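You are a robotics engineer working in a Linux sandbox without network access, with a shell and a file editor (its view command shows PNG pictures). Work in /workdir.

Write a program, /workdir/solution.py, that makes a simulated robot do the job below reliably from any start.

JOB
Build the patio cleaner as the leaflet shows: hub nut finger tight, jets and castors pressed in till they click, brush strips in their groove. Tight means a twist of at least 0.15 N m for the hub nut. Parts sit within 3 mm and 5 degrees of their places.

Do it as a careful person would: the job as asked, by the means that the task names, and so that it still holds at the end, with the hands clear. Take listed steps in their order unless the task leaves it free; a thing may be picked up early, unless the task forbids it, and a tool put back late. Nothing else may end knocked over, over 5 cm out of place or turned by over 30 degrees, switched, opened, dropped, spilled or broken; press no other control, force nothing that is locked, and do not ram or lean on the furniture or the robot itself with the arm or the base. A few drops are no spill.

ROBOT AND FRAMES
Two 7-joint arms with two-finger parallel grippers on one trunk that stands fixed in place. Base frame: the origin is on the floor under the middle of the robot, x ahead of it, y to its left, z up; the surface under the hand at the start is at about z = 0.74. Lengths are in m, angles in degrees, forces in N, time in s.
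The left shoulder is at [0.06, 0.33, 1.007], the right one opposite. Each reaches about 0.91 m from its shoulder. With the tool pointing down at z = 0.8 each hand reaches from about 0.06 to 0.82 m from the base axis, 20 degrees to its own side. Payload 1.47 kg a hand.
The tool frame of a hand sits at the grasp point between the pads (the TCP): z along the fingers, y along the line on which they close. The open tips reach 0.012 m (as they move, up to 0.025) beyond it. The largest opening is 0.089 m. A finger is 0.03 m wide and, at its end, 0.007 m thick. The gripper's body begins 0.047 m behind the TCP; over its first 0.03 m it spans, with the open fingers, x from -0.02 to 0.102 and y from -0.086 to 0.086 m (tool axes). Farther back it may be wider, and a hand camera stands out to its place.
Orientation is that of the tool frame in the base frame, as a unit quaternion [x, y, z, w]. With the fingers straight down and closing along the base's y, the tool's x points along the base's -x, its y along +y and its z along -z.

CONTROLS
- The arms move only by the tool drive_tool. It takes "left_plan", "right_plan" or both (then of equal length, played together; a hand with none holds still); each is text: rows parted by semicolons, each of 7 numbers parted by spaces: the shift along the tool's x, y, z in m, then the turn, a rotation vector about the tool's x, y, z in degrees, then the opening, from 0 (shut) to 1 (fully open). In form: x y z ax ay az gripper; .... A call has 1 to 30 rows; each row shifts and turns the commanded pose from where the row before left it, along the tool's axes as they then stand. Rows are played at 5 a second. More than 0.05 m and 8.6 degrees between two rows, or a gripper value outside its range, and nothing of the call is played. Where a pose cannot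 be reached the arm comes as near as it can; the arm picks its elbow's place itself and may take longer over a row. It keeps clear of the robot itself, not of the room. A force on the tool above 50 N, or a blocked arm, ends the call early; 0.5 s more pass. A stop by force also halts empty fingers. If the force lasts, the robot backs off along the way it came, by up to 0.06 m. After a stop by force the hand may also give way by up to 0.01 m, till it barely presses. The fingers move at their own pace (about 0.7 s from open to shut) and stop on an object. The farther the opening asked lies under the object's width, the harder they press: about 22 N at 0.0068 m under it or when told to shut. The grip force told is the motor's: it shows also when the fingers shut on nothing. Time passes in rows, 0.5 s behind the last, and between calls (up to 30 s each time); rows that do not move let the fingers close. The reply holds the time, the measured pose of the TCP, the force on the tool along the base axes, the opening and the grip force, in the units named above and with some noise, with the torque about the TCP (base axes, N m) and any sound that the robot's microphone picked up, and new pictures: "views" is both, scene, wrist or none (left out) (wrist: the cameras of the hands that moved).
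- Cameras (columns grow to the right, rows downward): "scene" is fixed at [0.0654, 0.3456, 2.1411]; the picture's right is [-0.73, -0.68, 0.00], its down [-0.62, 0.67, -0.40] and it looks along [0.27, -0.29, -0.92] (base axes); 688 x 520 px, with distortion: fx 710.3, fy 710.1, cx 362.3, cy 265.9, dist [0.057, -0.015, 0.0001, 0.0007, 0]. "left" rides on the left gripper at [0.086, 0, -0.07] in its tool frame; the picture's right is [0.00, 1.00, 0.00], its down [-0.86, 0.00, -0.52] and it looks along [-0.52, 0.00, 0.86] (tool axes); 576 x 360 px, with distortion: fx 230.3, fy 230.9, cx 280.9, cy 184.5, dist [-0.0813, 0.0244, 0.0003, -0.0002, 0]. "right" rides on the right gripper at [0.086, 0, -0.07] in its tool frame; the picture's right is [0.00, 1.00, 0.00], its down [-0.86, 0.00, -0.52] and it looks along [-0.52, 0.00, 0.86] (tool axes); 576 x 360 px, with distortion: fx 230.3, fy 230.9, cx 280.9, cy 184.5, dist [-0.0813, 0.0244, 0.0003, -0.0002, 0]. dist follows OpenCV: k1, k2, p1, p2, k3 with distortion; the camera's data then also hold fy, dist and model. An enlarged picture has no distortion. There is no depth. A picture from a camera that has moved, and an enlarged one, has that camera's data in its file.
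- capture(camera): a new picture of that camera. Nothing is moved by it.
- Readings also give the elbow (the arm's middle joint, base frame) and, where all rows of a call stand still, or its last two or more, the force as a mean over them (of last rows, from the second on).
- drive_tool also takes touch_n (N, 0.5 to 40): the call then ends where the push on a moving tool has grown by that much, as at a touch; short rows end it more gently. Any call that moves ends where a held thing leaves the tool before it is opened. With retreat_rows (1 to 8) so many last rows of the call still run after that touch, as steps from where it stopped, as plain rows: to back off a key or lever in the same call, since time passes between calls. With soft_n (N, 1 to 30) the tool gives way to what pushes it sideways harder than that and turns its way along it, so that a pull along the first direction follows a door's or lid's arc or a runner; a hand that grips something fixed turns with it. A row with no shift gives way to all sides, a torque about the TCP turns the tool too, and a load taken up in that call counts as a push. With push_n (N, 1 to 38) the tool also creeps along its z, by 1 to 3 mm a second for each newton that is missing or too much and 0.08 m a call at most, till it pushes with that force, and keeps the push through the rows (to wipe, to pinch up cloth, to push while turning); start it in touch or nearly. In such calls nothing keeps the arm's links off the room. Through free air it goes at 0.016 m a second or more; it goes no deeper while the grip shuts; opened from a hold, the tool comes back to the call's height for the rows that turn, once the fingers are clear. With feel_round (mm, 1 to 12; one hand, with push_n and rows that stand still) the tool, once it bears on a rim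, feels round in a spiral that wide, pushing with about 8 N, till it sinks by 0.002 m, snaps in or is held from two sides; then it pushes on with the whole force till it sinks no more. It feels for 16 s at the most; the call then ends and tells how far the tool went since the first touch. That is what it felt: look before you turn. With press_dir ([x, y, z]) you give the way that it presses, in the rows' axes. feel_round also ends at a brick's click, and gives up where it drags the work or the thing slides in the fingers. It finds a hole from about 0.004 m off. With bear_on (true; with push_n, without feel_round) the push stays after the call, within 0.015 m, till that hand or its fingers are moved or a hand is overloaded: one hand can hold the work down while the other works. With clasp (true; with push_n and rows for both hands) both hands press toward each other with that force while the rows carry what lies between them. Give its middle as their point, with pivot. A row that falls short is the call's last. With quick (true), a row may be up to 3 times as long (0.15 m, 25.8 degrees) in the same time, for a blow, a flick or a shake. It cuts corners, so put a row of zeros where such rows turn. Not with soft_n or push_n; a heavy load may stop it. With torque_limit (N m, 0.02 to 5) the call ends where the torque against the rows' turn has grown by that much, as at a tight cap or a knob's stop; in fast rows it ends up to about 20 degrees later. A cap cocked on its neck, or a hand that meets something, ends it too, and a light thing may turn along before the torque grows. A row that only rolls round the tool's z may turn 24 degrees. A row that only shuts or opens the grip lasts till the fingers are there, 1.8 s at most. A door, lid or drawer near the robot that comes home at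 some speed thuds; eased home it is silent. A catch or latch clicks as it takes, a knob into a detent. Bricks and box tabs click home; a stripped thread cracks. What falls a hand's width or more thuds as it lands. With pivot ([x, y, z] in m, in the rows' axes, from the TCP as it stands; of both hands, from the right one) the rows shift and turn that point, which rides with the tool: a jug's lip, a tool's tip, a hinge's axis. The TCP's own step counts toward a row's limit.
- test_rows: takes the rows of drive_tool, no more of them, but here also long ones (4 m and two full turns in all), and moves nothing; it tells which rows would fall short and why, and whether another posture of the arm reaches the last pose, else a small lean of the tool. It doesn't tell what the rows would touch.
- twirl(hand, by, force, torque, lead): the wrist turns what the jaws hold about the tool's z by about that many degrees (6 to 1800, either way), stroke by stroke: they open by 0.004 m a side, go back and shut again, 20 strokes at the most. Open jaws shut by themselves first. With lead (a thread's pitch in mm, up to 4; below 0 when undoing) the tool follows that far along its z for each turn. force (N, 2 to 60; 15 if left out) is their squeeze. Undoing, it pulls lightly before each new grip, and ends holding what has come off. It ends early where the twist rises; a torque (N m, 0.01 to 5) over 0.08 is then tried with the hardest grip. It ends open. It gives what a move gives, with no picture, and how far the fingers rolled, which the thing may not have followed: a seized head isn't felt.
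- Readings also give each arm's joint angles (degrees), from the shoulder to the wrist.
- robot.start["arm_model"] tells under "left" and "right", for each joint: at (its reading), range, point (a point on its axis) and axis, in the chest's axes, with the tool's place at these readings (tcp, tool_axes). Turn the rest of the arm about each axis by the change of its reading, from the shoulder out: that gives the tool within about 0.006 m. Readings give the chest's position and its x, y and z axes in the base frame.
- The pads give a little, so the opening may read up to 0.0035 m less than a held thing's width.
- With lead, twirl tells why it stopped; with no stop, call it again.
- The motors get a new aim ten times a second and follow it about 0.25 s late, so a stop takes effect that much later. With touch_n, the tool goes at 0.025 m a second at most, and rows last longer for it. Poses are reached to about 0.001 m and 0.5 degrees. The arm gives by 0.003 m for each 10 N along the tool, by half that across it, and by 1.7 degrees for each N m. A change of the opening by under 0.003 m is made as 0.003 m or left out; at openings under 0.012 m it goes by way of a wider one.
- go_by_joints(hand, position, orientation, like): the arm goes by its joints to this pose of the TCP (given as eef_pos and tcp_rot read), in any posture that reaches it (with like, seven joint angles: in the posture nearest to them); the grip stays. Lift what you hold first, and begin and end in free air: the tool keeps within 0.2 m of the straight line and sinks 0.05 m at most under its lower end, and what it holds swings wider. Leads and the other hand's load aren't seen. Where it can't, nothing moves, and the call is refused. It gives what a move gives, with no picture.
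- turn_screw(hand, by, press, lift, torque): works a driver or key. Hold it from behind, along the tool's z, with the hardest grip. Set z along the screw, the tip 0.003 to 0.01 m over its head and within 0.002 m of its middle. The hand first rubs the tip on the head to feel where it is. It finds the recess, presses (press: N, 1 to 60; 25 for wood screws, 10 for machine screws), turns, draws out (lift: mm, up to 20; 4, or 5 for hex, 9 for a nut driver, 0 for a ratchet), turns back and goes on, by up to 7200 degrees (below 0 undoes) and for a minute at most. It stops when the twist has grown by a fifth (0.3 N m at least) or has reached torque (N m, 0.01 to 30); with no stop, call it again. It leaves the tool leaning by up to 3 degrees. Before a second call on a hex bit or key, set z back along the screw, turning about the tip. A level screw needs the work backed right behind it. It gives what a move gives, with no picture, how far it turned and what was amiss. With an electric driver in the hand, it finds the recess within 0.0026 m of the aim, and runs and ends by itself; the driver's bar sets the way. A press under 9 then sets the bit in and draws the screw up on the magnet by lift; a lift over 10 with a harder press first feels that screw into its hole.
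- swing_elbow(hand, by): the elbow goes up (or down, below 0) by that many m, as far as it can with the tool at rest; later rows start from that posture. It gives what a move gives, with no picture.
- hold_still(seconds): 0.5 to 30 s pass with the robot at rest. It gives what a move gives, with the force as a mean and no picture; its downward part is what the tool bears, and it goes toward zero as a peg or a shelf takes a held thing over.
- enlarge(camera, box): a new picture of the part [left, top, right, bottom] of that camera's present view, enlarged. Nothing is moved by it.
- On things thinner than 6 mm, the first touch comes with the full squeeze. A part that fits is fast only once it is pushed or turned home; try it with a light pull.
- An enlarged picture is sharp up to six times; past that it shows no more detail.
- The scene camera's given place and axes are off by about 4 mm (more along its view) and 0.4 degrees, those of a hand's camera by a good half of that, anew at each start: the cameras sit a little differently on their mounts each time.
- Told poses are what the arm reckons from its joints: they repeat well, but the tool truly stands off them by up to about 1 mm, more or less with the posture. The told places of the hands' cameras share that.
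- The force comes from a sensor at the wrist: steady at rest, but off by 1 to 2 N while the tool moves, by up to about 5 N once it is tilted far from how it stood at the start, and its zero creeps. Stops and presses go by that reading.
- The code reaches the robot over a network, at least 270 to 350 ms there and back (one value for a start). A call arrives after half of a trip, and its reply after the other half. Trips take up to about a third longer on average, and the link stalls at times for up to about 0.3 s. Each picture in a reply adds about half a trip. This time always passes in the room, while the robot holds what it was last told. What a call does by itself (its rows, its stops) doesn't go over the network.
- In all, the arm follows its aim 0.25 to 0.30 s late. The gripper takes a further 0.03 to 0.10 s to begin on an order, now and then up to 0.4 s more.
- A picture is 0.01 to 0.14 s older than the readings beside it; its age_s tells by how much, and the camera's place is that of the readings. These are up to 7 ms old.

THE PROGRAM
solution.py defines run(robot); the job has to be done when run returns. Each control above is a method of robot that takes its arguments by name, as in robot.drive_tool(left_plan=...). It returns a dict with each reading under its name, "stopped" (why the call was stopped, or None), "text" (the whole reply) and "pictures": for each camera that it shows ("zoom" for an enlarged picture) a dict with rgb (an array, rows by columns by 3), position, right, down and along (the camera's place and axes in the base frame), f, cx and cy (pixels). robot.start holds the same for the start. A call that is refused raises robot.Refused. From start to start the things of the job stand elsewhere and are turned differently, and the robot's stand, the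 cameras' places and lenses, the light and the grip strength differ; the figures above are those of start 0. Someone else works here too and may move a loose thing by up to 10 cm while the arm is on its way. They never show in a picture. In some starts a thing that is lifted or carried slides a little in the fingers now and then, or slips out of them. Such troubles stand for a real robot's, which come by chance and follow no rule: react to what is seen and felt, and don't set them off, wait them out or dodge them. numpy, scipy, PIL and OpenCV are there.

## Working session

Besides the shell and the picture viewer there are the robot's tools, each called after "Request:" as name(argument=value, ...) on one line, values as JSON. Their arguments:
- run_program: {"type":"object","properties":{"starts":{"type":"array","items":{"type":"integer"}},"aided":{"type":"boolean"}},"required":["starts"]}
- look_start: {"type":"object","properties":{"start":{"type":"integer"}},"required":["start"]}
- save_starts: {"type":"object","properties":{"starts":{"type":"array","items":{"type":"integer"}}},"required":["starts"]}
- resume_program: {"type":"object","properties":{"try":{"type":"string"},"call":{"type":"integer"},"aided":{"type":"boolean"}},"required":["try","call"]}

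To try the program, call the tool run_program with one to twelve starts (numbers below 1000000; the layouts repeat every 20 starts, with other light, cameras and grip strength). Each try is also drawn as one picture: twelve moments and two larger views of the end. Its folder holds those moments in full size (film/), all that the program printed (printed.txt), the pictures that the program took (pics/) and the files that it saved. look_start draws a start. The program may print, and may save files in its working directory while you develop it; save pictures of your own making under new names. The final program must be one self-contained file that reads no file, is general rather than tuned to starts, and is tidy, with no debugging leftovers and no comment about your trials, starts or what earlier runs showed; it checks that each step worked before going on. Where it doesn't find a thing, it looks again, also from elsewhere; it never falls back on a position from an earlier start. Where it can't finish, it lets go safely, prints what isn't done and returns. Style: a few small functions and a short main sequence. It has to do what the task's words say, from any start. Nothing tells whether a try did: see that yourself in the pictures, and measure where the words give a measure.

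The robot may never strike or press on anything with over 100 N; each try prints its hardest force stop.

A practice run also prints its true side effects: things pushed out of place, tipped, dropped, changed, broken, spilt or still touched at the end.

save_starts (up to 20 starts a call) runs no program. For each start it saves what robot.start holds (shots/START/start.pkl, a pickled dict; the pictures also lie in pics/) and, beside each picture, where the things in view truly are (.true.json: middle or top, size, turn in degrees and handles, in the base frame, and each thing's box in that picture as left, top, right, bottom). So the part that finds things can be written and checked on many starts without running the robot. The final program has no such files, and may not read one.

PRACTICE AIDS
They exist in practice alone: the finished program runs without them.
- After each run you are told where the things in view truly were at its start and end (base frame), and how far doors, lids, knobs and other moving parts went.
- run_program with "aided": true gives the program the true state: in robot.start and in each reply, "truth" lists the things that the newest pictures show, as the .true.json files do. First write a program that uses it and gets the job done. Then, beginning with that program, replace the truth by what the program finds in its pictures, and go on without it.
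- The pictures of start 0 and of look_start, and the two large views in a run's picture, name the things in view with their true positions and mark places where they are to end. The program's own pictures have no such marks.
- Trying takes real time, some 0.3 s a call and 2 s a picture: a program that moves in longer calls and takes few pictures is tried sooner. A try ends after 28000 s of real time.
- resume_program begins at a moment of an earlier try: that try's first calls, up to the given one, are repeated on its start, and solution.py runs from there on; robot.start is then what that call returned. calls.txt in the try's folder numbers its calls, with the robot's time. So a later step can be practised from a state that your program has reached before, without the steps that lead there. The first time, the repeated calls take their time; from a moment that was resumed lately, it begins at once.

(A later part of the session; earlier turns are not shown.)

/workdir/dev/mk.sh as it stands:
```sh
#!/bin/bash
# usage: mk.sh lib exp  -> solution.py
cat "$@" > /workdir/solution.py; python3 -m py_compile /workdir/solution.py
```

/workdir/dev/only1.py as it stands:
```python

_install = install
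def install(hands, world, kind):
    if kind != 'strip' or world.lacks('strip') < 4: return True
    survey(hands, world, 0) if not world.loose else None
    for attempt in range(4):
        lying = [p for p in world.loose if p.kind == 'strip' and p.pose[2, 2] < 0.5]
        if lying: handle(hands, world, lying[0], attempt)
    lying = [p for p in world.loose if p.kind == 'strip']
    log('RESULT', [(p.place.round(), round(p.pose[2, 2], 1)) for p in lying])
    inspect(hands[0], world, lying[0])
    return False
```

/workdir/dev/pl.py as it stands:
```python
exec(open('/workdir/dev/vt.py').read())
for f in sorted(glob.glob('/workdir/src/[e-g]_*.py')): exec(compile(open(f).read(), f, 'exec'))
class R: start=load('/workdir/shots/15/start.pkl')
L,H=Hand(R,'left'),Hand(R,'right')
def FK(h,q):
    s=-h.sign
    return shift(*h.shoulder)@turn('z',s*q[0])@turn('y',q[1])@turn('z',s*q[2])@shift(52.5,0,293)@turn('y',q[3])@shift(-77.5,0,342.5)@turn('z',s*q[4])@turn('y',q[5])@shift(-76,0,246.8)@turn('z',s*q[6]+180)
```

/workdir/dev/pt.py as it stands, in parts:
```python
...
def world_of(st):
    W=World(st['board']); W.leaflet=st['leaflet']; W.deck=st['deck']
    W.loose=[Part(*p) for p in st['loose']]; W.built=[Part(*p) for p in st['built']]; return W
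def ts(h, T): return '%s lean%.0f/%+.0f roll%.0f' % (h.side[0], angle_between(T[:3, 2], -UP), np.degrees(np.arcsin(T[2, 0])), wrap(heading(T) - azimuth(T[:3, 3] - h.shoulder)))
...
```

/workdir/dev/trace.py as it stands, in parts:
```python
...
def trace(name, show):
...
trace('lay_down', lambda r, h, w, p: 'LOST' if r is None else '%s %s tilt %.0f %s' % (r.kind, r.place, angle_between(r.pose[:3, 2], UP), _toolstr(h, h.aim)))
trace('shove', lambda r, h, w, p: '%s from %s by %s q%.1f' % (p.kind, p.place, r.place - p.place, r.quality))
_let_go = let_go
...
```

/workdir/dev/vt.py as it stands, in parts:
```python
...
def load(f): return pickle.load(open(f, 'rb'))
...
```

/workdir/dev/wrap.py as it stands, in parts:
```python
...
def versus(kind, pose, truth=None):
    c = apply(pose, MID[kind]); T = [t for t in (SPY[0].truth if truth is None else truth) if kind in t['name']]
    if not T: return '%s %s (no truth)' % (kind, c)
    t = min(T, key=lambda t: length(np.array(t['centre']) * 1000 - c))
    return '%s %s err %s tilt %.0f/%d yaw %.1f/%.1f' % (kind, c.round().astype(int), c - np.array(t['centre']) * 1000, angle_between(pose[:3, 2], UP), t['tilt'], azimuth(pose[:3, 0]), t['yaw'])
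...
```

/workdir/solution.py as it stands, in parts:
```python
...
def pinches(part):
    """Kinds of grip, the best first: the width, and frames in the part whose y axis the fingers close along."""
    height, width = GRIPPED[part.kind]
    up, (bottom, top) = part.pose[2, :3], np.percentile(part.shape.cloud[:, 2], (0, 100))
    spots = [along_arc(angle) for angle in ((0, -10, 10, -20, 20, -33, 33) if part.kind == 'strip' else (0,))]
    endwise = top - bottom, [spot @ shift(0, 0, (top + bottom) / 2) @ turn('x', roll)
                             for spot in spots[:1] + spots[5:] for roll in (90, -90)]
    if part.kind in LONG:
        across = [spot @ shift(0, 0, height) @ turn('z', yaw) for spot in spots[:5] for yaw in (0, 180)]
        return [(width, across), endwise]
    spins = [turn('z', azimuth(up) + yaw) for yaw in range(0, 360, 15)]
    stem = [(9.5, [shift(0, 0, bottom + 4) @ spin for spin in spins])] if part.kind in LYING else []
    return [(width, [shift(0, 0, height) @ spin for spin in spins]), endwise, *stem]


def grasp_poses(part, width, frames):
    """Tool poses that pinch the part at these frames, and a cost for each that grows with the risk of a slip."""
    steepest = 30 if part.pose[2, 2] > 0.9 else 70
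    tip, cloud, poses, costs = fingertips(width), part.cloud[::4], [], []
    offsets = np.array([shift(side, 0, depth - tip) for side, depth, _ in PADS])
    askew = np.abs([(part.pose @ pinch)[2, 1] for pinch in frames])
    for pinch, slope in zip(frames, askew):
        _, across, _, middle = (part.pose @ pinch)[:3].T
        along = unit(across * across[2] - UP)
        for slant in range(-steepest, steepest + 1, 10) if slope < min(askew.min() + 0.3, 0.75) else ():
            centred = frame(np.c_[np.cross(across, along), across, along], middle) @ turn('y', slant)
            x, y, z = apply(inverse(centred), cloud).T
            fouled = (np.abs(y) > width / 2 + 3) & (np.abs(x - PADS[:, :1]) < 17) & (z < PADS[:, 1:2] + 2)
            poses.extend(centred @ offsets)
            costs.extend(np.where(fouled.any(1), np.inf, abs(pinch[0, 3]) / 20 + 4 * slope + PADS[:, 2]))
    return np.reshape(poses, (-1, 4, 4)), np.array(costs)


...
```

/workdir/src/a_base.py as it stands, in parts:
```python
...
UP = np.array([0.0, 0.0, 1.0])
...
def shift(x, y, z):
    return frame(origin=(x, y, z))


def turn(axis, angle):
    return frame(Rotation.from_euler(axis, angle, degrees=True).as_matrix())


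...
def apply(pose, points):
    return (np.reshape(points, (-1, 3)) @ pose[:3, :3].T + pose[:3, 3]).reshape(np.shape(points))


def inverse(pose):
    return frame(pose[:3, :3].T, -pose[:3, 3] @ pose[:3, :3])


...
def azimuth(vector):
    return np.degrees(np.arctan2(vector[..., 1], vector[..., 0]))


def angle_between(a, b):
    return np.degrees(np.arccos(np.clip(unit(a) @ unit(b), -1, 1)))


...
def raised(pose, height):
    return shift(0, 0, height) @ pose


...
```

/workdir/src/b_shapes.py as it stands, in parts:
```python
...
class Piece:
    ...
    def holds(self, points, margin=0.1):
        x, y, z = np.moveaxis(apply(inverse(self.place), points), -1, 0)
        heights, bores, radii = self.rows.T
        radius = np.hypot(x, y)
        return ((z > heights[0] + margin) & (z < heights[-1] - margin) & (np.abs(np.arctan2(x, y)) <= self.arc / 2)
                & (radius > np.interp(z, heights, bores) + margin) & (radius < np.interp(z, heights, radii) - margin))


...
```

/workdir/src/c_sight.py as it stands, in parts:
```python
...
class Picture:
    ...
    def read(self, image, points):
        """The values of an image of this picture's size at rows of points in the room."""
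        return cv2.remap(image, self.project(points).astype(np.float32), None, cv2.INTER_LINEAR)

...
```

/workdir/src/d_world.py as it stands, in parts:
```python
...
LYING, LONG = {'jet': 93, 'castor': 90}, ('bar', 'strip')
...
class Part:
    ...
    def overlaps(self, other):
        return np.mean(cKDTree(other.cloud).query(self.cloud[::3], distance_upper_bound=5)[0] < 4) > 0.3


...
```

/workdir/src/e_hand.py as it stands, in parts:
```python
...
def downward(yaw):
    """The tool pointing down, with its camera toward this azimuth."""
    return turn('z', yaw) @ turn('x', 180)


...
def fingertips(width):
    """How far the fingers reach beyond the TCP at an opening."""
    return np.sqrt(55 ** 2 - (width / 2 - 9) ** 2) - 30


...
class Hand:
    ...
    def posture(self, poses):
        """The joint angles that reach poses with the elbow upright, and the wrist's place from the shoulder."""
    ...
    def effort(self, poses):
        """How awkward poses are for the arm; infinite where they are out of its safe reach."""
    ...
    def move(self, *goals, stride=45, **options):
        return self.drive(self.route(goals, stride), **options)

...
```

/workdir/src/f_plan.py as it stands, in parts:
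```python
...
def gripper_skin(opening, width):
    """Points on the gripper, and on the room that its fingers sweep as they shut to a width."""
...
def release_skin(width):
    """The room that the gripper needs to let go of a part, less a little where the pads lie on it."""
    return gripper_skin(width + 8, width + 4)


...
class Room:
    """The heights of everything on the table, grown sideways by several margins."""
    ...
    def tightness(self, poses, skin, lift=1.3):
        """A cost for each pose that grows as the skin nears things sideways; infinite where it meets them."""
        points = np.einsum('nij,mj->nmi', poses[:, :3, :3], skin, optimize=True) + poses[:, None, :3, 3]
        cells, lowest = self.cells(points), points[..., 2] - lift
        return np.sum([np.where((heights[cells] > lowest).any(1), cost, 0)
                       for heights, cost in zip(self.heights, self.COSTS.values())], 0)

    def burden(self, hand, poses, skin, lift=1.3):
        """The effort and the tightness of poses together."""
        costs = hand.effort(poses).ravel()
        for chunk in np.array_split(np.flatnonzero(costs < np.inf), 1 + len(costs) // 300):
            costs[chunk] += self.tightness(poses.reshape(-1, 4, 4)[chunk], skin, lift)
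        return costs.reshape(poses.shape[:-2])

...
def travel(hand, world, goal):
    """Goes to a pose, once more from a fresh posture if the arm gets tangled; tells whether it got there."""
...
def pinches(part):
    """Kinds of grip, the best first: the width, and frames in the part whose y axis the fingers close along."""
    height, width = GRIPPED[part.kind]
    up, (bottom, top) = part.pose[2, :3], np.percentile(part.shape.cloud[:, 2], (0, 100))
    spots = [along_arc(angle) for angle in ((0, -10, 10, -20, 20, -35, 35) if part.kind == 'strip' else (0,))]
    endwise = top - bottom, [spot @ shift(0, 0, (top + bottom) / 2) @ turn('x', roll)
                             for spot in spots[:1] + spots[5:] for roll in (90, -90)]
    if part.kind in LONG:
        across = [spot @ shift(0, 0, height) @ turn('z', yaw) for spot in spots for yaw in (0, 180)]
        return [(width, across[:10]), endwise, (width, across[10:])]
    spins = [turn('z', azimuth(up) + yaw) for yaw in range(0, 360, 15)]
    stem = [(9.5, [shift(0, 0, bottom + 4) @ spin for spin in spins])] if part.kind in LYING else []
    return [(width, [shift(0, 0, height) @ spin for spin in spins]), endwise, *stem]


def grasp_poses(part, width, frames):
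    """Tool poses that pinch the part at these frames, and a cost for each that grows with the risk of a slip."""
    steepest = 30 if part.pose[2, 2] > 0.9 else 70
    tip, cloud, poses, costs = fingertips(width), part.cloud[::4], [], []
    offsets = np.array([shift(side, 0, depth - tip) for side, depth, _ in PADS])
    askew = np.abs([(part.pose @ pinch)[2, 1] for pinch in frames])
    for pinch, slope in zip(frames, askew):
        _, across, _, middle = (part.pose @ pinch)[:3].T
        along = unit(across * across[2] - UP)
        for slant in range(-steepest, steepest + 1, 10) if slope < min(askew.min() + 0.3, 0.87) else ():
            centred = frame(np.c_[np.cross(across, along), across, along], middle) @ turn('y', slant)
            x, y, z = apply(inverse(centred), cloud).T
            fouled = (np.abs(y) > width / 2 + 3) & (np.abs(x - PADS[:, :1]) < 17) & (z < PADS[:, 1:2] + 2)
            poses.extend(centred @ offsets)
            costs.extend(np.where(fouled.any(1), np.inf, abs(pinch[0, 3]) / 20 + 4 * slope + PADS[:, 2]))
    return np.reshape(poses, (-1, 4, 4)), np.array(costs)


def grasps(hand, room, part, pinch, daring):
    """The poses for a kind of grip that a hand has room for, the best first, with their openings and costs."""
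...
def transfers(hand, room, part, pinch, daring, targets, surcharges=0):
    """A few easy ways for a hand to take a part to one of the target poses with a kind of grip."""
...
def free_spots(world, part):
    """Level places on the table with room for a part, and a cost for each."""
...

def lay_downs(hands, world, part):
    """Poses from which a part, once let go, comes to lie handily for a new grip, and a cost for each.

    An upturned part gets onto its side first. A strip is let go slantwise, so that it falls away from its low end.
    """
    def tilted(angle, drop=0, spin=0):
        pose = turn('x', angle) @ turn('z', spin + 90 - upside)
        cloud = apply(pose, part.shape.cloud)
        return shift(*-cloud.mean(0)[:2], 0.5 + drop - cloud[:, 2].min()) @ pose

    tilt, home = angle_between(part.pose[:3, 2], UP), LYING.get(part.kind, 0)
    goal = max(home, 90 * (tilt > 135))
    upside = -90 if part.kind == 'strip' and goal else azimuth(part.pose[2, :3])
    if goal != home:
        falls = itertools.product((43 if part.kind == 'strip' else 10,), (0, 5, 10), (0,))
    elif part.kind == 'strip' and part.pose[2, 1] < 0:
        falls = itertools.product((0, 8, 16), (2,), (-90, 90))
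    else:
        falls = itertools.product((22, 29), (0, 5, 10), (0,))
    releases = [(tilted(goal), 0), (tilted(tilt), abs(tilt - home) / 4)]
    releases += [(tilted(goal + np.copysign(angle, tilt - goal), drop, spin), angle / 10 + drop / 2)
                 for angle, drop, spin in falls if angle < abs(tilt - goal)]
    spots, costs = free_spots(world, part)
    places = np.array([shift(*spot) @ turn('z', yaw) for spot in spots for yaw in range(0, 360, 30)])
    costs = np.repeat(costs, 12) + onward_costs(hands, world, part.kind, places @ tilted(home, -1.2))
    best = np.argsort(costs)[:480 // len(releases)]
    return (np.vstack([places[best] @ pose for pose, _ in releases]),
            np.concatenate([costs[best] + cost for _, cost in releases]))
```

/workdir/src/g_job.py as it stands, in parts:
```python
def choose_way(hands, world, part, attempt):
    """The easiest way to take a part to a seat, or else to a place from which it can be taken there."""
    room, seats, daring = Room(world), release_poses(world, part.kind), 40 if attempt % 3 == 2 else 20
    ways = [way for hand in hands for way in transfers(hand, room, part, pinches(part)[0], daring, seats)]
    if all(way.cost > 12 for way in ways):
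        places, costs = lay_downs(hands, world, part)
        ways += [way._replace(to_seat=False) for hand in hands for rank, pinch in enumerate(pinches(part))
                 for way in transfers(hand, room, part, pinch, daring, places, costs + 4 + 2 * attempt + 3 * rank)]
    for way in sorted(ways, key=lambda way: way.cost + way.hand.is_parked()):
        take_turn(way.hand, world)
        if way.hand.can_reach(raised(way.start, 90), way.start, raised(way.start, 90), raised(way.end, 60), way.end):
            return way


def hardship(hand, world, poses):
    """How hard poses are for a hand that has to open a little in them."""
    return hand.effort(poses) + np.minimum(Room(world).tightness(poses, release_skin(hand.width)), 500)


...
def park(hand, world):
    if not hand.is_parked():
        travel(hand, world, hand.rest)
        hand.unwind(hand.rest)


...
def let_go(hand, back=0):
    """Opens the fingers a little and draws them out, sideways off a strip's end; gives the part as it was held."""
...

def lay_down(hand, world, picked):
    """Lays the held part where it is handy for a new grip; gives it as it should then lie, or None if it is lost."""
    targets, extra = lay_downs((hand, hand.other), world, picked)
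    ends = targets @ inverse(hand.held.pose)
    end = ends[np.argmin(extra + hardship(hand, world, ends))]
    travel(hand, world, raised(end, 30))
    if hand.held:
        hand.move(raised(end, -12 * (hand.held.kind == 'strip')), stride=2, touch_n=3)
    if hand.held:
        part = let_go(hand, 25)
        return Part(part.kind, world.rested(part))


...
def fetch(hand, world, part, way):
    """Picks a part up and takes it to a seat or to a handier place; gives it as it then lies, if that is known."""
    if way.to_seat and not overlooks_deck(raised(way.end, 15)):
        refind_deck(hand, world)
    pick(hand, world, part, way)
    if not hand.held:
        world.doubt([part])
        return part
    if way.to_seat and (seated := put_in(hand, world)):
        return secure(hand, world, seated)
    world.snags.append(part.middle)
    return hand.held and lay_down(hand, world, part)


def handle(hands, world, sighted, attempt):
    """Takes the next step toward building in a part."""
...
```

```bash
cd /workdir && export OMP_NUM_THREADS=1 && cat > dev/p5.py <<'E'
exec(open('/workdir/dev/pt.py').read().split("if __name__")[0])
for f in sys.argv[1:]:
    st=load('/workdir/runs/'+f); W=world_of(st); p=Part(st['kind'],st['found']); W.loose=[o for o in W.loose if not (o.kind==p.kind and o.overlaps(p))]
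    room=Room(W); pin=pinches(p)[2]; poses,risks=grasp_poses(p,*pin); print(f,len(poses),np.isfinite(risks).sum(),risks.min())
    places,costs=lay_downs((L,H),W,p); print(' laydown min',[costs[i*len(costs)//8:(i+1)*len(costs)//8].min().round(1) for i in range(8)])
    for h in (L,H):
        e=h.effort(poses); t=room.tightness(poses,gripper_skin(pin[0]+10,pin[0])); print('  ',h.side,'effort ok',np.isfinite(e).sum(),'tight ok',np.isfinite(t).sum(),'both',np.isfinite(e+t+risks).sum())
        s,o,c=grasps(h,room,p,pin,20)
        for i in range(min(3,len(s))): print('     c%.1f'%c[i],ts(h,s[i]),o[i],apply(inverse(s[i])@p.pose,21*UP).round())
        for w in transfers(h,room,p,pin,20,places,costs)[:2]: print('     way %.1f'%w.cost,ts(h,w.start),ts(h,w.end),angle_between((w.end@inverse(w.start)@p.pose)[:3,2],UP).round())
E
python3 dev/p5.py 021_start36/insp018.pkl 021_start36/insp024.pkl 022_start36/insp029.pkl
```

```text
021_start36/insp018.pkl 1680 1626 6.456473385671503
 laydown min [np.float64(2.0), np.float64(24.6), np.float64(3.0), np.float64(3.0), np.float64(3.8), np.float64(3.8), np.float64(4.6), np.float64(4.6)]
   left effort ok 544 tight ok 297 both 99
     c14.4 l lean57/+11 roll-1 17.6 [-27.  20.  76.]
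     c14.6 l lean57/+11 roll-1 17.6 [-22.  20.  79.]
     c15.0 l lean57/+11 roll-1 17.6 [-17.  20.  79.]
     way 47.3 l lean57/+11 roll-1 l lean57/+11 roll-13 90.0
     way 47.7 l lean57/+11 roll-1 l lean57/+11 roll-51 90.0
   right effort ok 0 tight ok 297 both 0
021_start36/insp024.pkl 1680 1628 6.449272379646599
 laydown min [np.float64(2.0), np.float64(24.6), np.float64(3.0), np.float64(3.0), np.float64(3.8), np.float64(3.8), np.float64(4.6), np.float64(4.6)]
   left effort ok 288 tight ok 276 both 0
   right effort ok 0 tight ok 276 both 0
022_start36/insp029.pkl 1680 1608 6.457397261202724
 laydown min [np.float64(1.6), np.float64(24.5), np.float64(2.6), np.float64(2.6), np.float64(3.4), np.float64(3.4), np.float64(4.2), np.float64(4.2)]
   left effort ok 280 tight ok 260 both 0
   right effort ok 0 tight ok 260 both 0
```

```bash
cd /workdir && grep -E "choose_way.*w31|release|lay_down.*strip|inspect.*strip|install.*strip" runs/013_start15/log.txt runs/014_start15/log.txt runs/012_start15/log.txt| cut -c6-200 | head -30
```

```text
013_start15/log.txt: 158.3 inspect z19 #51 [2s] strip [613 229 755] err [-0.4 -0.7 -0. ] tilt 90/91 yaw 107.5/108.0 q0.62
013_start15/log.txt: 158.3 choose_way z19 #52 [1s] c24.4 l [613 229 786] lean 0 cam+0 roll -62 w31+10 in hand [-0.  -5.5 19.1] RELAY l [442 328 784] lean 55 cam+0 roll 0
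013_start15/log.txt: 186.2   release before z21 l [444 328 779] lean 55 cam-0 roll 0 w30.8 strip [443 354 761] err [-0.7 -0.3  0.1] tilt 35/36 yaw -179.9/180.0
013_start15/log.txt: 188.0   release opened z22 l [444 330 780] lean 55 cam-0 roll 0 w37.9 strip [443 354 761] err [-0.7  1.7  0.1] tilt 35/32 yaw -179.9/-180.0
013_start15/log.txt: 191.1   release back z23 l [443 308 809] lean 55 cam-0 roll 3 w38.4 strip [443 354 761] err [0.3 5.7 5.1] tilt 35/0 yaw -179.9/-179.0
013_start15/log.txt: 192.7 lay_down z23 #68 [1s] strip [443.4 341.7 740. ] tilt 0 l [444 308 848] lean 55 cam-0 roll 3
013_start15/log.txt: 203.9 inspect z25 #73 [2s] strip [443 348 756] err [-0.3 -0.4  0.2] tilt 0/0 yaw -178.5/-179.0 q0.55
013_start15/log.txt: 245.7 install z32 #97 [54s] ======== strip True
013_start15/log.txt: 258.5 inspect z34 #101 [2s] strip [395 140 766] err [ 0.2 -0.4 -0.2] tilt 0/0 yaw -90.2/-90.0 q0.55
013_start15/log.txt: 302.5 install z41 #125 [6s] ======== strip True
013_start15/log.txt: 315.7 inspect z43 #129 [6s] strip [285 153 766] err [ 0.2  0.1 -0.2] tilt 0/0 yaw -80.5/-81.0 q0.52
013_start15/log.txt: 365.9 install z50 #153 [9s] ======== strip True
013_start15/log.txt: 377.3 inspect z52 #157 [2s] strip [457 140 766] err [-0.1 -0.2 -0.2] tilt 0/0 yaw -90.0/-90.0 q0.59
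013_start15/log.txt: 432.1 install z59 #187 [5s] ======== strip True
014_start15/log.txt:1433.6 inspect z118 #567 [2s] strip [613 229 754] err [-0.2 -0.7 -0.7] tilt 92/91 yaw 107.5/108.0 q0.62
014_start15/log.txt:1433.6 choose_way z118 #568 [1s] c22.4 l [614 229 786] lean 2 cam+0 roll -62 w31+10 in hand [-0.  -5.5 19.1] RELAY l [553 328 785] lean 55 cam+0 roll 0
014_start15/log.txt:1462.5   release before z120 l [554 328 779] lean 55 cam-0 roll 0 w30.8 strip [554 353 761] err [-0.1  0.3 -1.1] tilt 35/35 yaw -179.6/180.0
014_start15/log.txt:1464.4   release opened z121 l [555 328 780] lean 55 cam+0 roll 0 w37.9 strip [554 353 761] err [-0.1  2.3 -0.1] tilt 35/32 yaw -179.6/180.0
014_start15/log.txt:1467.5   release back z122 l [554 307 809] lean 55 cam-0 roll 3 w38.4 strip [554 353 761] err [-0.1 13.3  4.9] tilt 35/0 yaw -179.6/-180.0
014_start15/log.txt:1469.1 lay_down z122 #584 [1s] strip [554.  341.3 740. ] tilt 0 l [554 307 848] lean 55 cam-0 roll 3
014_start15/log.txt:1480.4 inspect z124 #589 [2s] strip [554 340 756] err [-0.2 -0.4  0.2] tilt 0/0 yaw -179.5/-180.0 q0.53
014_start15/log.txt:1521.7 install z131 #613 [11s] ======== strip True
014_start15/log.txt:1536.7 inspect z133 #617 [2s] strip [395 140 766] err [-0.6 -0.4 -0.2] tilt 0/0 yaw -90.1/-90.0 q0.58
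014_start15/log.txt:1582.0 install z140 #641 [9s] ======== strip True
014_start15/log.txt:1597.5 inspect z142 #645 [2s] strip [457 140 766] err [-0.8 -0.4 -0.4] tilt 0/0 yaw -90.2/-90.0 q0.57
014_start15/log.txt:1641.4 install z149 #669 [8s] ======== strip True
014_start15/log.txt:1657.1 inspect z151 #673 [5s] strip [285 153 766] err [-0.6 -0.1 -0.4] tilt 0/0 yaw -80.6/-81.0 q0.54
014_start15/log.txt:1710.4 install z158 #699 [11s] ======== strip True
012_start15/log.txt:1406.2 inspect z125 #570 [3s] strip [613 229 755] err [-0.1 -0.8  0.2] tilt 90/91 yaw 107.5/108.0 q0.61
012_start15/log.txt:1406.2 choose_way z125 #571 [1s] c22.4 l [613 229 787] lean 0 cam+0 roll -62 w31+10 in hand [ 0.  -5.5 19.1] RELAY l [443 328 785] lean 55 cam-0 roll 0
```

```bash
cd /workdir && export OMP_NUM_THREADS=1 && python3 - <<'E'
p='src/f_plan.py'; s=open(p).read()
s=s.replace("(0, -10, 10, -20, 20, -35, 35)","(0, -10, 10, -20, 20, -33, 33)")
s=s.replace("for spot in spots for yaw in (0, 180)]\n        return [(width, across[:10]), endwise, (width, across[10:])]","for spot in spots[:5] for yaw in (0, 180)]\n        return [(width, across), endwise]")
s=s.replace("askew.min() + 0.3, 0.87)","askew.min() + 0.3, 0.75)")
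s=s.replace("steepest = 30 if part.pose[2, 2] > 0.9 else 70","steepest = 30 if part.kind in LONG or part.pose[2, 2] > 0.95 else 70")
old=s[s.index("def lay_downs("):s.index("    spots, costs = free_spots(world, part)")]
new='''def is_cradled(part):
    """Whether a part is a strip that lies on its back, to which it would roll back from any slant."""
    return part.kind == 'strip' and part.pose[2, 1] < -0.7


def lay_downs(hands, world, part):
    """Poses from which a part, once let go, comes to lie handily for a new grip, and a cost for each.

    It may be let go at a slant, to fall the rest of the way. An upturned part gets onto its side first.
    """
    def tilted(angle, drop=0):
        pose = turn('x', angle) @ turn('z', 90 - upside)
        cloud = apply(pose, part.shape.cloud)
        return shift(*-cloud.mean(0)[:2], 0.5 + drop - cloud[:, 2].min()) @ pose

    tilt, home = angle_between(part.pose[:3, 2], UP), LYING.get(part.kind, 0)
    goal, upside, slants = home, azimuth(part.pose[2, :3]), () if is_cradled(part) else (22, 29)
    if tilt > home + 135:
        goal, upside, slants = (90, -90, (43,)) if part.kind == 'strip' else (90, upside, (10,))
    releases = [(tilted(goal), 0), (tilted(tilt), abs(tilt - home) / 4)]
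    releases += [(tilted(goal + np.copysign(slant, tilt - goal), drop), slant / 10 + drop / 2)
                 for slant in slants for drop in (0, 5, 10) if slant < abs(tilt - goal)]
'''
s=s.replace(old,new)
open(p,'w').write(s)
p='src/g_job.py'; s=open(p).read()
new='''def hand_over(giver, world):
    """Passes a strip that is held by an end to the other hand, which takes its wall; gives the hand that has it."""
    taker, strip, back = giver.other, giver.held, shift(0, 0, -60)
    width, frames = pinches(strip)[0]
    grips = sorted(strip.pose @ frames @ turn('x', 180) @ shift(0, 0, 8 - fingertips(width)), key=lambda grip: -abs(grip[0, 3]))
    facing = [shift(x, 0, 930) @ turn('z', -giver.sign * yaw) @ turn('y', -50) @ downward(roll)
              for x in (370, 410, 450) for yaw in (60, 75, 90) for roll in (90, -90)]
    pose, grip = min(itertools.product(facing, grips[:2]), key=lambda p: giver.effort(p[0]) + taker.effort(p[0] @ p[1]))
    taker.grip(width + 24)
    if travel(giver, world, pose) and travel(taker, world, pose @ grip @ back):
        taker.move(pose @ grip, stride=5, touch_n=4)
        taker.grip(0)
        if taker.holds(width):
            giver.held, taker.held = None, Part('strip', inverse(taker.aim) @ pose @ strip.pose)
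            giver, taker = taker, giver
        taker.grip(taker.width + 24)
        taker.move(taker.aim @ back, stride=10)
    park(taker, world)
    return giver


def lay_down('''
s=s.replace("def lay_down(",new)
s=s.replace('''    world.snags.append(part.middle)
    return hand.held and lay_down(hand, world, part)''','''    world.snags.append(part.middle)
    if is_cradled(part) and hand.held:
        hand = hand_over(hand, world)
        part = Part(part.kind, hand.aim @ hand.held.pose) if hand.held else part
    return hand.held and lay_down(hand, world, part)''')
open(p,'w').write(s)
E
cat > dev/p6.py <<'E'
exec(open('/workdir/dev/pt.py').read().split("if __name__")[0])
for f in sys.argv[1:]:
    st=load('/workdir/runs/'+f); W=world_of(st); p=Part(st['kind'],st['found']); W.loose=[o for o in W.loose if not (o.kind==p.kind and o.overlaps(p))]
    w=choose_way((L,H),W,p,0)
    for giver in (L,H):
      for fl in (0,180):
        taker=giver.other; strip=Part('strip',turn('z',fl)@inverse(w.start)@p.pose); width, frames = pinches(strip)[0]
        grips = sorted(strip.pose @ frames @ turn('x', 180) @ shift(0, 0, 8 - fingertips(width)), key=lambda grip: -abs(grip[0, 3]))
        facing = [shift(x, 0, 930) @ turn('z', -giver.sign * yaw) @ turn('y', -50) @ downward(roll) for x in (370, 410, 450) for yaw in (60, 75, 90) for roll in (90, -90)]
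        pose, grip = min(itertools.product(facing, grips[:2]), key=lambda p: giver.effort(p[0]) + taker.effort(p[0] @ p[1]))
        a=apply(pose,gripper_skin(31,31)); b=apply(pose@grip,gripper_skin(32,8))
        print(ts(giver,pose),pose[:3,3].round(),giver.effort(pose).round(1),ts(taker,pose@grip),(pose@grip)[:3,3].round(),taker.effort(pose@grip).round(1),'gap',cKDTree(a).query(b)[0].min().round(),giver.posture(pose)[0].round(),taker.posture(pose@grip)[0].round())
E
python3 dev/p6.py 021_start36/insp018.pkl 021_start36/insp024.pkl
```

```text
l lean50/+0 roll40 [450.   0. 930.] 5.8 r lean40/-13 roll-65 [352. -36. 929.] 3.9 gap 28.0 [ 27.   2.  -0. 132.  72.  46. -27.] [ 34. -18.  -0. 151.  59.  38.   9.]
l lean50/+0 roll-137 [410.   0. 930.] 12.0 r lean40/-13 roll-69 [312. -36. 929.] 3.9 gap 28.0 [ 30.  -4.   0. 140.  75.  43. 153.] [ 39. -26.  -0. 158.  59.  36.  13.]
r lean50/+0 roll137 [410.   0. 930.] 12.0 l lean40/+13 roll13 [508.  36. 929.] 4.0 gap 28.0 [ 30.  -4.  -0. 140.  75.  43. 153.] [ 22.   8.  -0. 122.  54.  48. -35.]
r lean50/+0 roll-40 [450.   0. 930.] 5.8 l lean40/+13 roll11 [548.  36. 929.] 4.0 gap 28.0 [ 27.   2.   0. 132.  72.  46. -27.] [ 20.  14.  -0. 114.  52.  50. -34.]
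l lean50/+0 roll40 [450.   0. 930.] 5.8 r lean40/+13 roll-11 [548. -35. 929.] 4.0 gap 28.0 [ 27.   2.  -0. 132.  72.  46. -27.] [ 20.  14.   0. 114.  52.  50. -34.]
l lean50/+0 roll-137 [410.   0. 930.] 12.0 r lean40/+13 roll-13 [508. -35. 929.] 4.0 gap 28.0 [ 30.  -4.   0. 140.  75.  43. 153.] [ 22.   8.   0. 122.  54.  48. -35.]
r lean50/+0 roll137 [410.   0. 930.] 12.0 l lean40/-13 roll70 [312.  35. 929.] 3.9 gap 28.0 [ 30.  -4.  -0. 140.  75.  43. 153.] [ 39. -26.   0. 158.  59.  36.  14.]
r lean50/+0 roll-40 [450.   0. 930.] 5.8 l lean40/-13 roll66 [352.  35. 929.] 3.9 gap 28.0 [ 27.   2.   0. 132.  72.  46. -27.] [ 34. -18.   0. 151.  59.  38.   9.]
```

```bash
cd /workdir && python3 - <<'E'
p='dev/trace.py'; s=open(p).read()
s=s.replace("trace('shove',","trace('hand_over', lambda r, h, w: '%s -> %s %s' % (h.side, r.side, r.held and versus('strip', r.aim @ r.held.pose)))\ntrace('shove',")
open(p,'w').write(s)
E
dev/mk.sh src/[a-g]_*.py dev/wrap.py dev/trace.py dev/only1.py
```

```text
(no output)
```

Request:
run_program(starts=[56], aided=true)

```text
start 56: the program ran to its end; ended at 337 s after 129 calls; force stops 1, the hardest at 58 N; side effects: patio brush3 on the floor; picture: runs/023_start56/film.png
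truly, at the start (base frame, m): ball bearing middle [0.392, -0.086, 0.755], turned -167.0 degrees; nylon sleeve middle [0.385, -0.251, 0.755], turned 10.0 degrees; spray bar middle [0.466, -0.29, 0.758], turned -107.0 degrees; brush strip middle [0.433, 0.29, 0.766], turned -90.0 degrees; brush strip middle [0.495, 0.29, 0.766], turned -90.0 degrees; brush strip middle [0.571, 0.328, 0.766], turned -62.0 degrees; brush strip middle [0.717, 0.363, 0.755], turned -93.0 degrees; hub nut middle [0.563, -0.256, 0.757], turned 58.0 degrees; water jet middle [0.679, -0.137, 0.759], turned 124.0 degrees; water jet middle [0.579, -0.301, 0.759], turned -115.0 degrees; ball castor middle [0.531, -0.102, 0.764], turned 103.0 degrees; ball castor middle [0.582, -0.14, 0.764], turned 145.0 degrees; ball castor middle [0.664, -0.321, 0.757], turned -95.0 degrees; ball castor middle [0.693, -0.219, 0.754], turned 85.0 degrees; cleaner deck middle [0.545, 0.05, 0.779], turned -90.0 degrees; cleaner job board middle [0.525, 0.05, 0.754], turned -90.0 degrees
truly, at the end (base frame, m): ball bearing middle [0.392, -0.086, 0.755], turned -167.0 degrees; nylon sleeve middle [0.385, -0.251, 0.755], turned 10.0 degrees; spray bar middle [0.466, -0.29, 0.758], turned -107.0 degrees; brush strip middle [0.435, 0.29, 0.766], turned -89.0 degrees; brush strip middle [0.495, 0.29, 0.766], turned -90.0 degrees; brush strip middle [0.571, 0.328, 0.766], turned -62.0 degrees; brush strip middle [0.046, 0.295, 0.016], turned 39.0 degrees; hub nut middle [0.563, -0.256, 0.757], turned 58.0 degrees; water jet middle [0.679, -0.137, 0.759], turned 124.0 degrees; water jet middle [0.579, -0.301, 0.759], turned -115.0 degrees; ball castor middle [0.531, -0.102, 0.764], turned 103.0 degrees; ball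 castor middle [0.582, -0.14, 0.764], turned 145.0 degrees; ball castor middle [0.664, -0.321, 0.757], turned -95.0 degrees; ball castor middle [0.693, -0.219, 0.754], turned 85.0 degrees
Not done: 1 x bearing, 1 x sleeve, 1 x bar, 1 x nut, 2 x jet, 4 x castor, 4 x strip
```

```bash
cd /workdir; sed -n '/choose_way/,$p' runs/023_start56/log.txt | cut -c1-200 | head -60
```

```text
 171.6 choose_way z19 #61 [1s] c35.6 l [720 422 778] lean 0 cam-0 roll 79 w31+10 in hand [-60.6   5.5  34.1] RELAY l [669 529 778] lean 0 cam+0 roll 12
 188.4    #67 l  {'touch_n': 4} [720.6 421.4 777.2] w41.0 F [-0.4 -0.2  0.1] q [-14  53  10  70 -10  58  84] []
 191.4 pick z20 #69 [0s] ok w31.2 fit q0.74 d [ 0.5 -0.1 -0.1  0.7  0.6 -0.3]
 211.9    #77 r  {'touch_n': 4} [353.2 -34.7 928.6] w31.5 F [ 0.1 -0.2  1.2] q [-17 -26  46 149  73  56   2] []
 227.8 hand_over z20 #86 [0s] left -> right strip [390 -17 916] err [ -43.5 -306.7  150. ] tilt 40/0 yaw 179.7/-90.0
 234.0    #87 r  {} [436.9 272.7 888.4] w8.0 F [-0.2 -0.1  0.1] q [ 49  69  40  27 -37  90 -30] ['right hand out of reach, approached as far as the arm can: row 21 (row 21: the arm is stretched; short
 235.4    #88 r  {} [436.  270.6 899.1] w8.0 F [0.2 0.1 0. ] q [ 51  70  40  22 -38  93 -31] ['right hand out of reach, approached as far as the arm can: row 1 (row 1: the arm is stretched; short by 0
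 242.5    #90 r  {} [396.7 286.8 926.7] w8.0 F [ 0.  -0.4 -0.2] q [ 59  64   9  25  -8  91 -66] ['right hand out of reach, approached as far as the arm can: row 10 (row 10: the arm is stretched; short
 246.6 travel z20 #92 [0s] SHORT r [500 520 808] lean 0 cam-0 roll 127 miss [-248.1 -499.5  198.6   -0.     0.1 -128.2] q [ 59 -15   2 126   1  69  -1]
 253.6    #93 r  {'touch_n': 3} [275.8  69.5 982.2] w8.0 F [-0.1  0.  -0.3] q [ 59  -3   2 118   0  65 -12] []
 260.5    #94 r  {'touch_n': 3} [301.  119.4 959.1] w8.0 F [ 0.  -0.1 -0.3] q [ 59   8   3 108   0  64 -25] []
 267.4    #95 r  {'touch_n': 3} [324.9 168.5 934.9] w8.0 F [-0.3 -0.2 -0.2] q [ 58  20   5  97  -2  64 -36] []
 274.3    #96 r  {'touch_n': 3} [349.5 217.4 910.7] w8.0 F [-0.1 -0.1 -0.2] q [ 59  32   5  82  -3  66 -48] []
 281.2    #97 r  {'touch_n': 3} [373.6 266.9 887. ] w8.0 F [-0.1 -0.4 -0.2] q [ 58  47   7  62  -5  72 -59] []
 287.1    #98 r  {'touch_n': 3} [392.9 303.7 867.3] w8.0 F [-0.1 -0.1 -0.3] q [ 61  70   6  23  -6  87 -71] ['right hand out of reach, approached as far as the arm can: row 25 (row 25: the arm is stre
 287.1   release before z21 r [393 304 867] lean 0 cam-0 roll 72 w8.0 strip [356 315 845] err [-0.7 -0.9  2.9] tilt 0/0 yaw -25.8/-27.0
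 288.9   release opened z22 r [393 304 868] lean 0 cam-0 roll 72 w16.0 strip [356 315 845] err [-78.7  25.1  78.9] tilt 0/0 yaw -25.8/-89.0
 291.0    #102 r  {} [391.7 302.7 877.1] w16.0 F [-0.1 -0.1 -0.2] q [ 61  70   5  21  -5  88 -71] ['right hand out of reach, approached as far as the arm can: row 3 (row 3: the arm is stretched; short
 291.0   release back z23 r [392 303 877] lean 0 cam-0 roll 72 w16.0 strip [356 315 845] err [-78.7  25.1  78.9] tilt 0/0 yaw -25.8/-89.0
 292.6    #104 r  {} [392.1 301.2 885.9] w16.0 F [ 0.1 -0.3  0.4] q [ 62  72   4  18  -4  91 -71] ['right hand out of reach, approached as far as the arm can: row 1 (row 1: the arm is stretched; short
 292.6 lay_down z23 #104 [1s] strip [361.7 326.2 740. ] tilt 0 r [392 301 886] lean 0 cam+0 roll 72
 292.6 RESULT [(array([362., 326., 740.]), np.float64(1.0)), (array([509., 290., 750.]), np.float64(1.0)), (array([581., 333., 750.]), np.float64(1.0)), (array([446., 290., 750.]), np.float64(1.0))]
 295.1    #105 l  {} [312.7 387.1 942.5] w55.5 F [ 2.3  9.5 -2.8] q [-46 -50  28 156  24  71  43] ['left hand out of reach, approached as far as the arm can: row 7 (row 7: the arm would meet the other
 300.2    #108 l  {} [413.  373.  964.1] w55.1 F [5.4 9.5 3.9] q [-14 -22   6 139   4  63  34] ['left hand out of reach, approached as far as the arm can: row 6 (row 6: the arm would meet the other ar
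 303.1 travel z23 #110 [0s] SHORT l [352 293 889] lean 3 cam-3 roll 97 miss [105.   85.5 117.2   1.8  -1.8 -82.9] q [ -9 -15   2 126   1  69   0]
 305.1    #112 l  {} [ 455.1  377.  1004.5] w55.1 F [ 0.  -0.5  0.1] q [ -9 -15   2 126   0  69  -3] ['left hand out of reach, approached as far as the arm can: row 2 (row 2: the arm would meet the ot
 308.7    #115 l  {} [ 455.   375.8 1003.9] w55.1 F [-0.2 -0.2  0. ] q [ -9 -15   2 126   1  69  -2] ['left hand out of reach, approached as far as the arm can: row 2 (row 2: the arm would meet the ot
 311.0 travel z24 #117 [0s] SHORT l [352 320 889] lean 3 cam-3 roll -88 miss [104.7  55.8 117.9  -1.8  -1.9  96.6] q [ -9 -15   2 125   1  69   0]
 311.0 inspect z25 #118 [5s] NONE for strip [362. 326. 740.] q1.00
 317.2    #119 l  {} [ 442.1  386.  1008.3] w55.1 F [-0.2 -0.4  0.3] q [-10 -18   1 128   0  70   0] ['left hand out of reach, approached as far as the arm can: row 2 (row 2: the arm would meet the ot
 325.2    #124 r  {} [415.9 273.1 874.9] w16.0 F [ 0.2 -0.1  0. ] q [ 60  84   5  -4  -4  99 -73] ['right hand out of reach, approached as far as the arm can: row 2 (row 2: joint 4 at its end (1 is at
 336.6 END 128 [('bar', [0.466, -0.29, 0.758], -107.0, 0)]
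```

```bash
cd /workdir && python3 - <<'E'
p='src/f_plan.py'; s=open(p).read()
s=s.replace("def lay_downs(hands, world, part):","def lay_downs(hands, world, part, count):")
s=s.replace("best = np.argsort(costs)[:480 // len(releases)]","best = np.argsort(costs)[:count // len(releases)]")
open(p,'w').write(s)
p='src/g_job.py'; s=open(p).read()
s=s.replace("places, costs = lay_downs(hands, world, part)","places, costs = lay_downs(hands, world, part, 480)")
s=s.replace("return hand.effort(poses) + np.minimum(Room(world).tightness(poses, release_skin(hand.width)), 500)","return np.minimum(Room(world).burden(hand, poses, release_skin(hand.width)), hand.effort(poses) + 500)")
old=s[s.index("    targets, extra = lay_downs((hand"):s.index("    if hand.held:\n        part = let_go(hand, 25)")]
new='''    targets, extra = lay_downs((hand, hand.other), world, picked, 4000)
    ends = targets @ inverse(hand.held.pose)
    end = ends[np.argmin(extra + hardship(hand, world, ends))]
    descent = 30 + 12 * (picked.kind == 'strip') if travel(hand, world, raised(end, 30)) else 300
    if hand.held:
        hand.move(raised(hand.aim, -descent), stride=2, touch_n=3)
'''
s=s.replace(old,new)
open(p,'w').write(s)
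E
sed -i 's/    inspect(hands\[0\], world, lying\[0\])/    handle(hands, world, lying[0], 0)/' dev/only1.py; sed -i 's/lay_downs((L,H),W,p)/lay_downs((L,H),W,p,480)/' dev/p5.py
dev/mk.sh src/[a-g]_*.py dev/wrap.py dev/trace.py dev/only1.py
```

```text
(no output)
```

Request:
run_program(starts=[56], aided=true)

```text
start 56: the program ran to its end; ended at 295 s after 120 calls; force stops 0; side effects: none; picture: runs/024_start56/film.png
truly, at the start (base frame, m): ball bearing middle [0.392, -0.086, 0.755], turned -167.0 degrees; nylon sleeve middle [0.385, -0.251, 0.755], turned 10.0 degrees; spray bar middle [0.466, -0.29, 0.758], turned -107.0 degrees; brush strip middle [0.433, 0.29, 0.766], turned -90.0 degrees; brush strip middle [0.495, 0.29, 0.766], turned -90.0 degrees; brush strip middle [0.571, 0.328, 0.766], turned -62.0 degrees; brush strip middle [0.717, 0.363, 0.755], turned -93.0 degrees; hub nut middle [0.563, -0.256, 0.757], turned 58.0 degrees; water jet middle [0.679, -0.137, 0.759], turned 124.0 degrees; water jet middle [0.579, -0.301, 0.759], turned -115.0 degrees; ball castor middle [0.531, -0.102, 0.764], turned 103.0 degrees; ball castor middle [0.582, -0.14, 0.764], turned 145.0 degrees; ball castor middle [0.664, -0.321, 0.757], turned -95.0 degrees; ball castor middle [0.693, -0.219, 0.754], turned 85.0 degrees; cleaner deck middle [0.545, 0.05, 0.779], turned -90.0 degrees; cleaner job board middle [0.525, 0.05, 0.754], turned -90.0 degrees
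truly, at the end (base frame, m): ball bearing middle [0.392, -0.086, 0.755], turned -167.0 degrees; nylon sleeve middle [0.385, -0.251, 0.755], turned 10.0 degrees; spray bar middle [0.466, -0.29, 0.758], turned -107.0 degrees; brush strip middle [0.433, 0.29, 0.766], turned -90.0 degrees; brush strip middle [0.495, 0.29, 0.766], turned -90.0 degrees; brush strip middle [0.571, 0.328, 0.766], turned -62.0 degrees; brush strip middle [0.545, -0.049, 0.8], turned -180.0 degrees; hub nut middle [0.563, -0.256, 0.757], turned 58.0 degrees; water jet middle [0.679, -0.137, 0.759], turned 124.0 degrees; water jet middle [0.579, -0.301, 0.759], turned -115.0 degrees; ball castor middle [0.535, -0.121, 0.764], turned -77.0 degrees; ball castor middle [0.582, -0.14, 0.764], turned 145.0 degrees; ball castor middle [0.664, -0.321, 0.757], turned -95.0 degrees; ball castor middle [0.693, -0.219, 0.754], turned 86.0 degrees
Not done: 1 x bearing, 1 x sleeve, 1 x bar, 1 x nut, 2 x jet, 4 x castor, 3 x strip
```

```bash
cd /workdir; sed -n '/choose_way/,$p' runs/024_start56/log.txt | cut -c1-200 | head -30
```

```text
 163.7 choose_way z19 #55 [2s] c35.6 l [720 422 778] lean 0 cam-0 roll 79 w31+10 in hand [-60.4   5.5  34.7] RELAY l [668 529 779] lean 0 cam+0 roll 12
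 180.9    #61 l  {'touch_n': 4} [720.7 422.9 777.5] w41.0 F [-0.5 -0.2  0.6] q [-15  53  12  70 -11  59  85] []
 183.8 pick z20 #63 [0s] ok w30.8 fit q0.74 d [ 0.5  0.2 -0.1  0.2  0.7 -0.3]
 204.5    #71 r  {'touch_n': 4} [349.6 -35.6 927.1] w31.5 F [-0.2 -0.1  1. ] q [-17 -27  46 149  74  56   0] []
 215.1 hand_over z20 #76 [0s] left -> right strip [390 -17 916] err [ -43.4 -307.1  149.6] tilt 40/0 yaw -179.9/-90.0
 229.3    #82 r  {'touch_n': 3} [ 435.5 -151.2  788.6] w8.0 F [-0.2 -0.2  1.1] q [-35  18  58 139 -27  35  35] ['touched']
 229.3   release before z21 r [ 436 -151  789] lean 0 cam+0 roll -15 w8.0 strip [ 465 -127  766] err [-0.6  0.8  0.3] tilt 0/0 yaw -149.7/-150.0
 231.1   release opened z22 r [ 434 -151  789] lean 0 cam-0 roll -15 w16.0 strip [ 465 -127  766] err [0.4 0.8 0.3] tilt 0/0 yaw -149.7/-150.0
 234.1   release back z23 r [ 435 -152  828] lean 0 cam-0 roll -15 w16.0 strip [ 465 -127  766] err [0.4 0.8 0.3] tilt 0/0 yaw -149.7/-150.0
 235.6 lay_down z23 #88 [1s] strip [ 471.6 -137.8  750. ] tilt 0 r [ 436 -151  869] lean 0 cam-0 roll -15
 235.6 RESULT [(array([ 472., -138.,  750.]), np.float64(1.0)), (array([509., 291., 752.]), np.float64(1.0)), (array([581., 333., 750.]), np.float64(1.0)), (array([445., 291., 750.]), np.float64(1.0))
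 246.7 inspect z25 #93 [2s] strip [ 465 -128  766] err [ 0.1 -0.1 -0.1] tilt 0/0 yaw -150.2/-150.0 q0.60
 246.7 choose_way z25 #94 [0s] c0.1 r [ 471 -139  788] lean 0 cam+0 roll 5 w8+10 in hand [-0.   0.  16.8]
 259.4    #100 r  {'touch_n': 4} [ 471.7 -139.2  788.2] w17.5 F [ 0.  -0.1  0.1] q [-25  23  50 130 -29  38  16] []
 262.4 pick z26 #102 [0s] ok w7.6 fit q0.55 d [ 0.  -0.2 -0.   0.   0.2 -0. ]
 265.2 measure_held z27 #104 [0s] strip [545 -49 822] err [-0.5  0.2  0.1] tilt 1/0 yaw 179.4/180.0 q0.37 slide [-0.5  0.4  0.3  0.5  0.   0.6]
 265.2 follow_deck z28 #105 [0s] True deck [544  50 779] err [-0.7  0.3  0.2] tilt 0/0 yaw -0.0/-90.0
 265.2 line_up z28 #105 [1s] r [545 -60 822] lean 1 cam-0 roll -28
 270.4    #107 r  {'touch_n': 6} [545.3 -60.4 822.2] w7.6 F [0.2 0.8 3.5] q [ -8  34  43 105 -29  52  48] []
 270.4 lower_in z28 #107 [0s] True off [ 0.  0. -2.]
 286.2 follow_deck z32 #117 [1s] True deck [544  51 779] err [-0.8  0.7  0.1] tilt 0/0 yaw 0.1/-90.0
 286.2 look_at_seat z32 #117 [2s] strip [545 -49 800] err [-0.4  0.3 -0. ] tilt 0/0 yaw -179.7/-180.0 q0.61 off [ 0.3 -0.6  0.4] []
 294.8 END 119 [('bar', [0.466, -0.29, 0.758], -107.0, 0)]
```

```bash
cd /workdir && dev/mk.sh src/[a-g]_*.py dev/wrap.py dev/trace.py; cat dev/sum.py
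```

```text
import sys,glob,re
for d in sorted(glob.glob(f'/workdir/runs/{sys.argv[1]}_start*'),key=lambda d:int(d.split('start')[-1])):
    L=open(d+'/log.txt').read().split('\n'); out=[]; ev=[]
    for l in L:
        t=l.split()[0].split('.')[0] if l.strip() else ''
        if 'inspect' in l and 'NONE' in l: ev.append('none@'+t)
        elif 'choose_way' in l and 'NONE' in l: ev.append('NOPLAN@'+t)
        elif ' shove ' in l: ev.append('SHOVE@'+t)
        elif 'RELAY' in l: ev.append('relay')
        elif ' pick ' in l and 'FAILED' in l: ev.append('pickfail@'+t)
        elif 'LOST' in l: ev.append('LOST@'+t)
        elif 'feel_round' in l: ev.append('f')
        elif re.search(r'(lower_in|press_home|screw_down|follow_deck) .*\] False',l): ev.append(l.split()[1]+'F@'+t)
        elif 'SHORT' in l: ev.append('short@'+t)
        elif 'blocked' in l or 'above 50' in l: ev.append('BLOCK@'+t)
        elif 'REFUSED' in l: ev.append('REFUSED@'+t)
        elif 'thud' in l: ev.append('thud@'+t)
        elif 'look_at_seat' in l: ev.append('.')
        elif '========' in l: out.append(l.split()[-2][:3]+('' if l.endswith('True') else '!FAIL')+''.join(' '+e for e in ev if ev!=['.']).replace(' .','.')); ev=[]
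        elif 'Error' in l: ev.append(l)
        elif ' END ' in l: ev.append('END %ss'%t)
    print(d.split('start')[-1]+':',' | '.join(out),ev)
```

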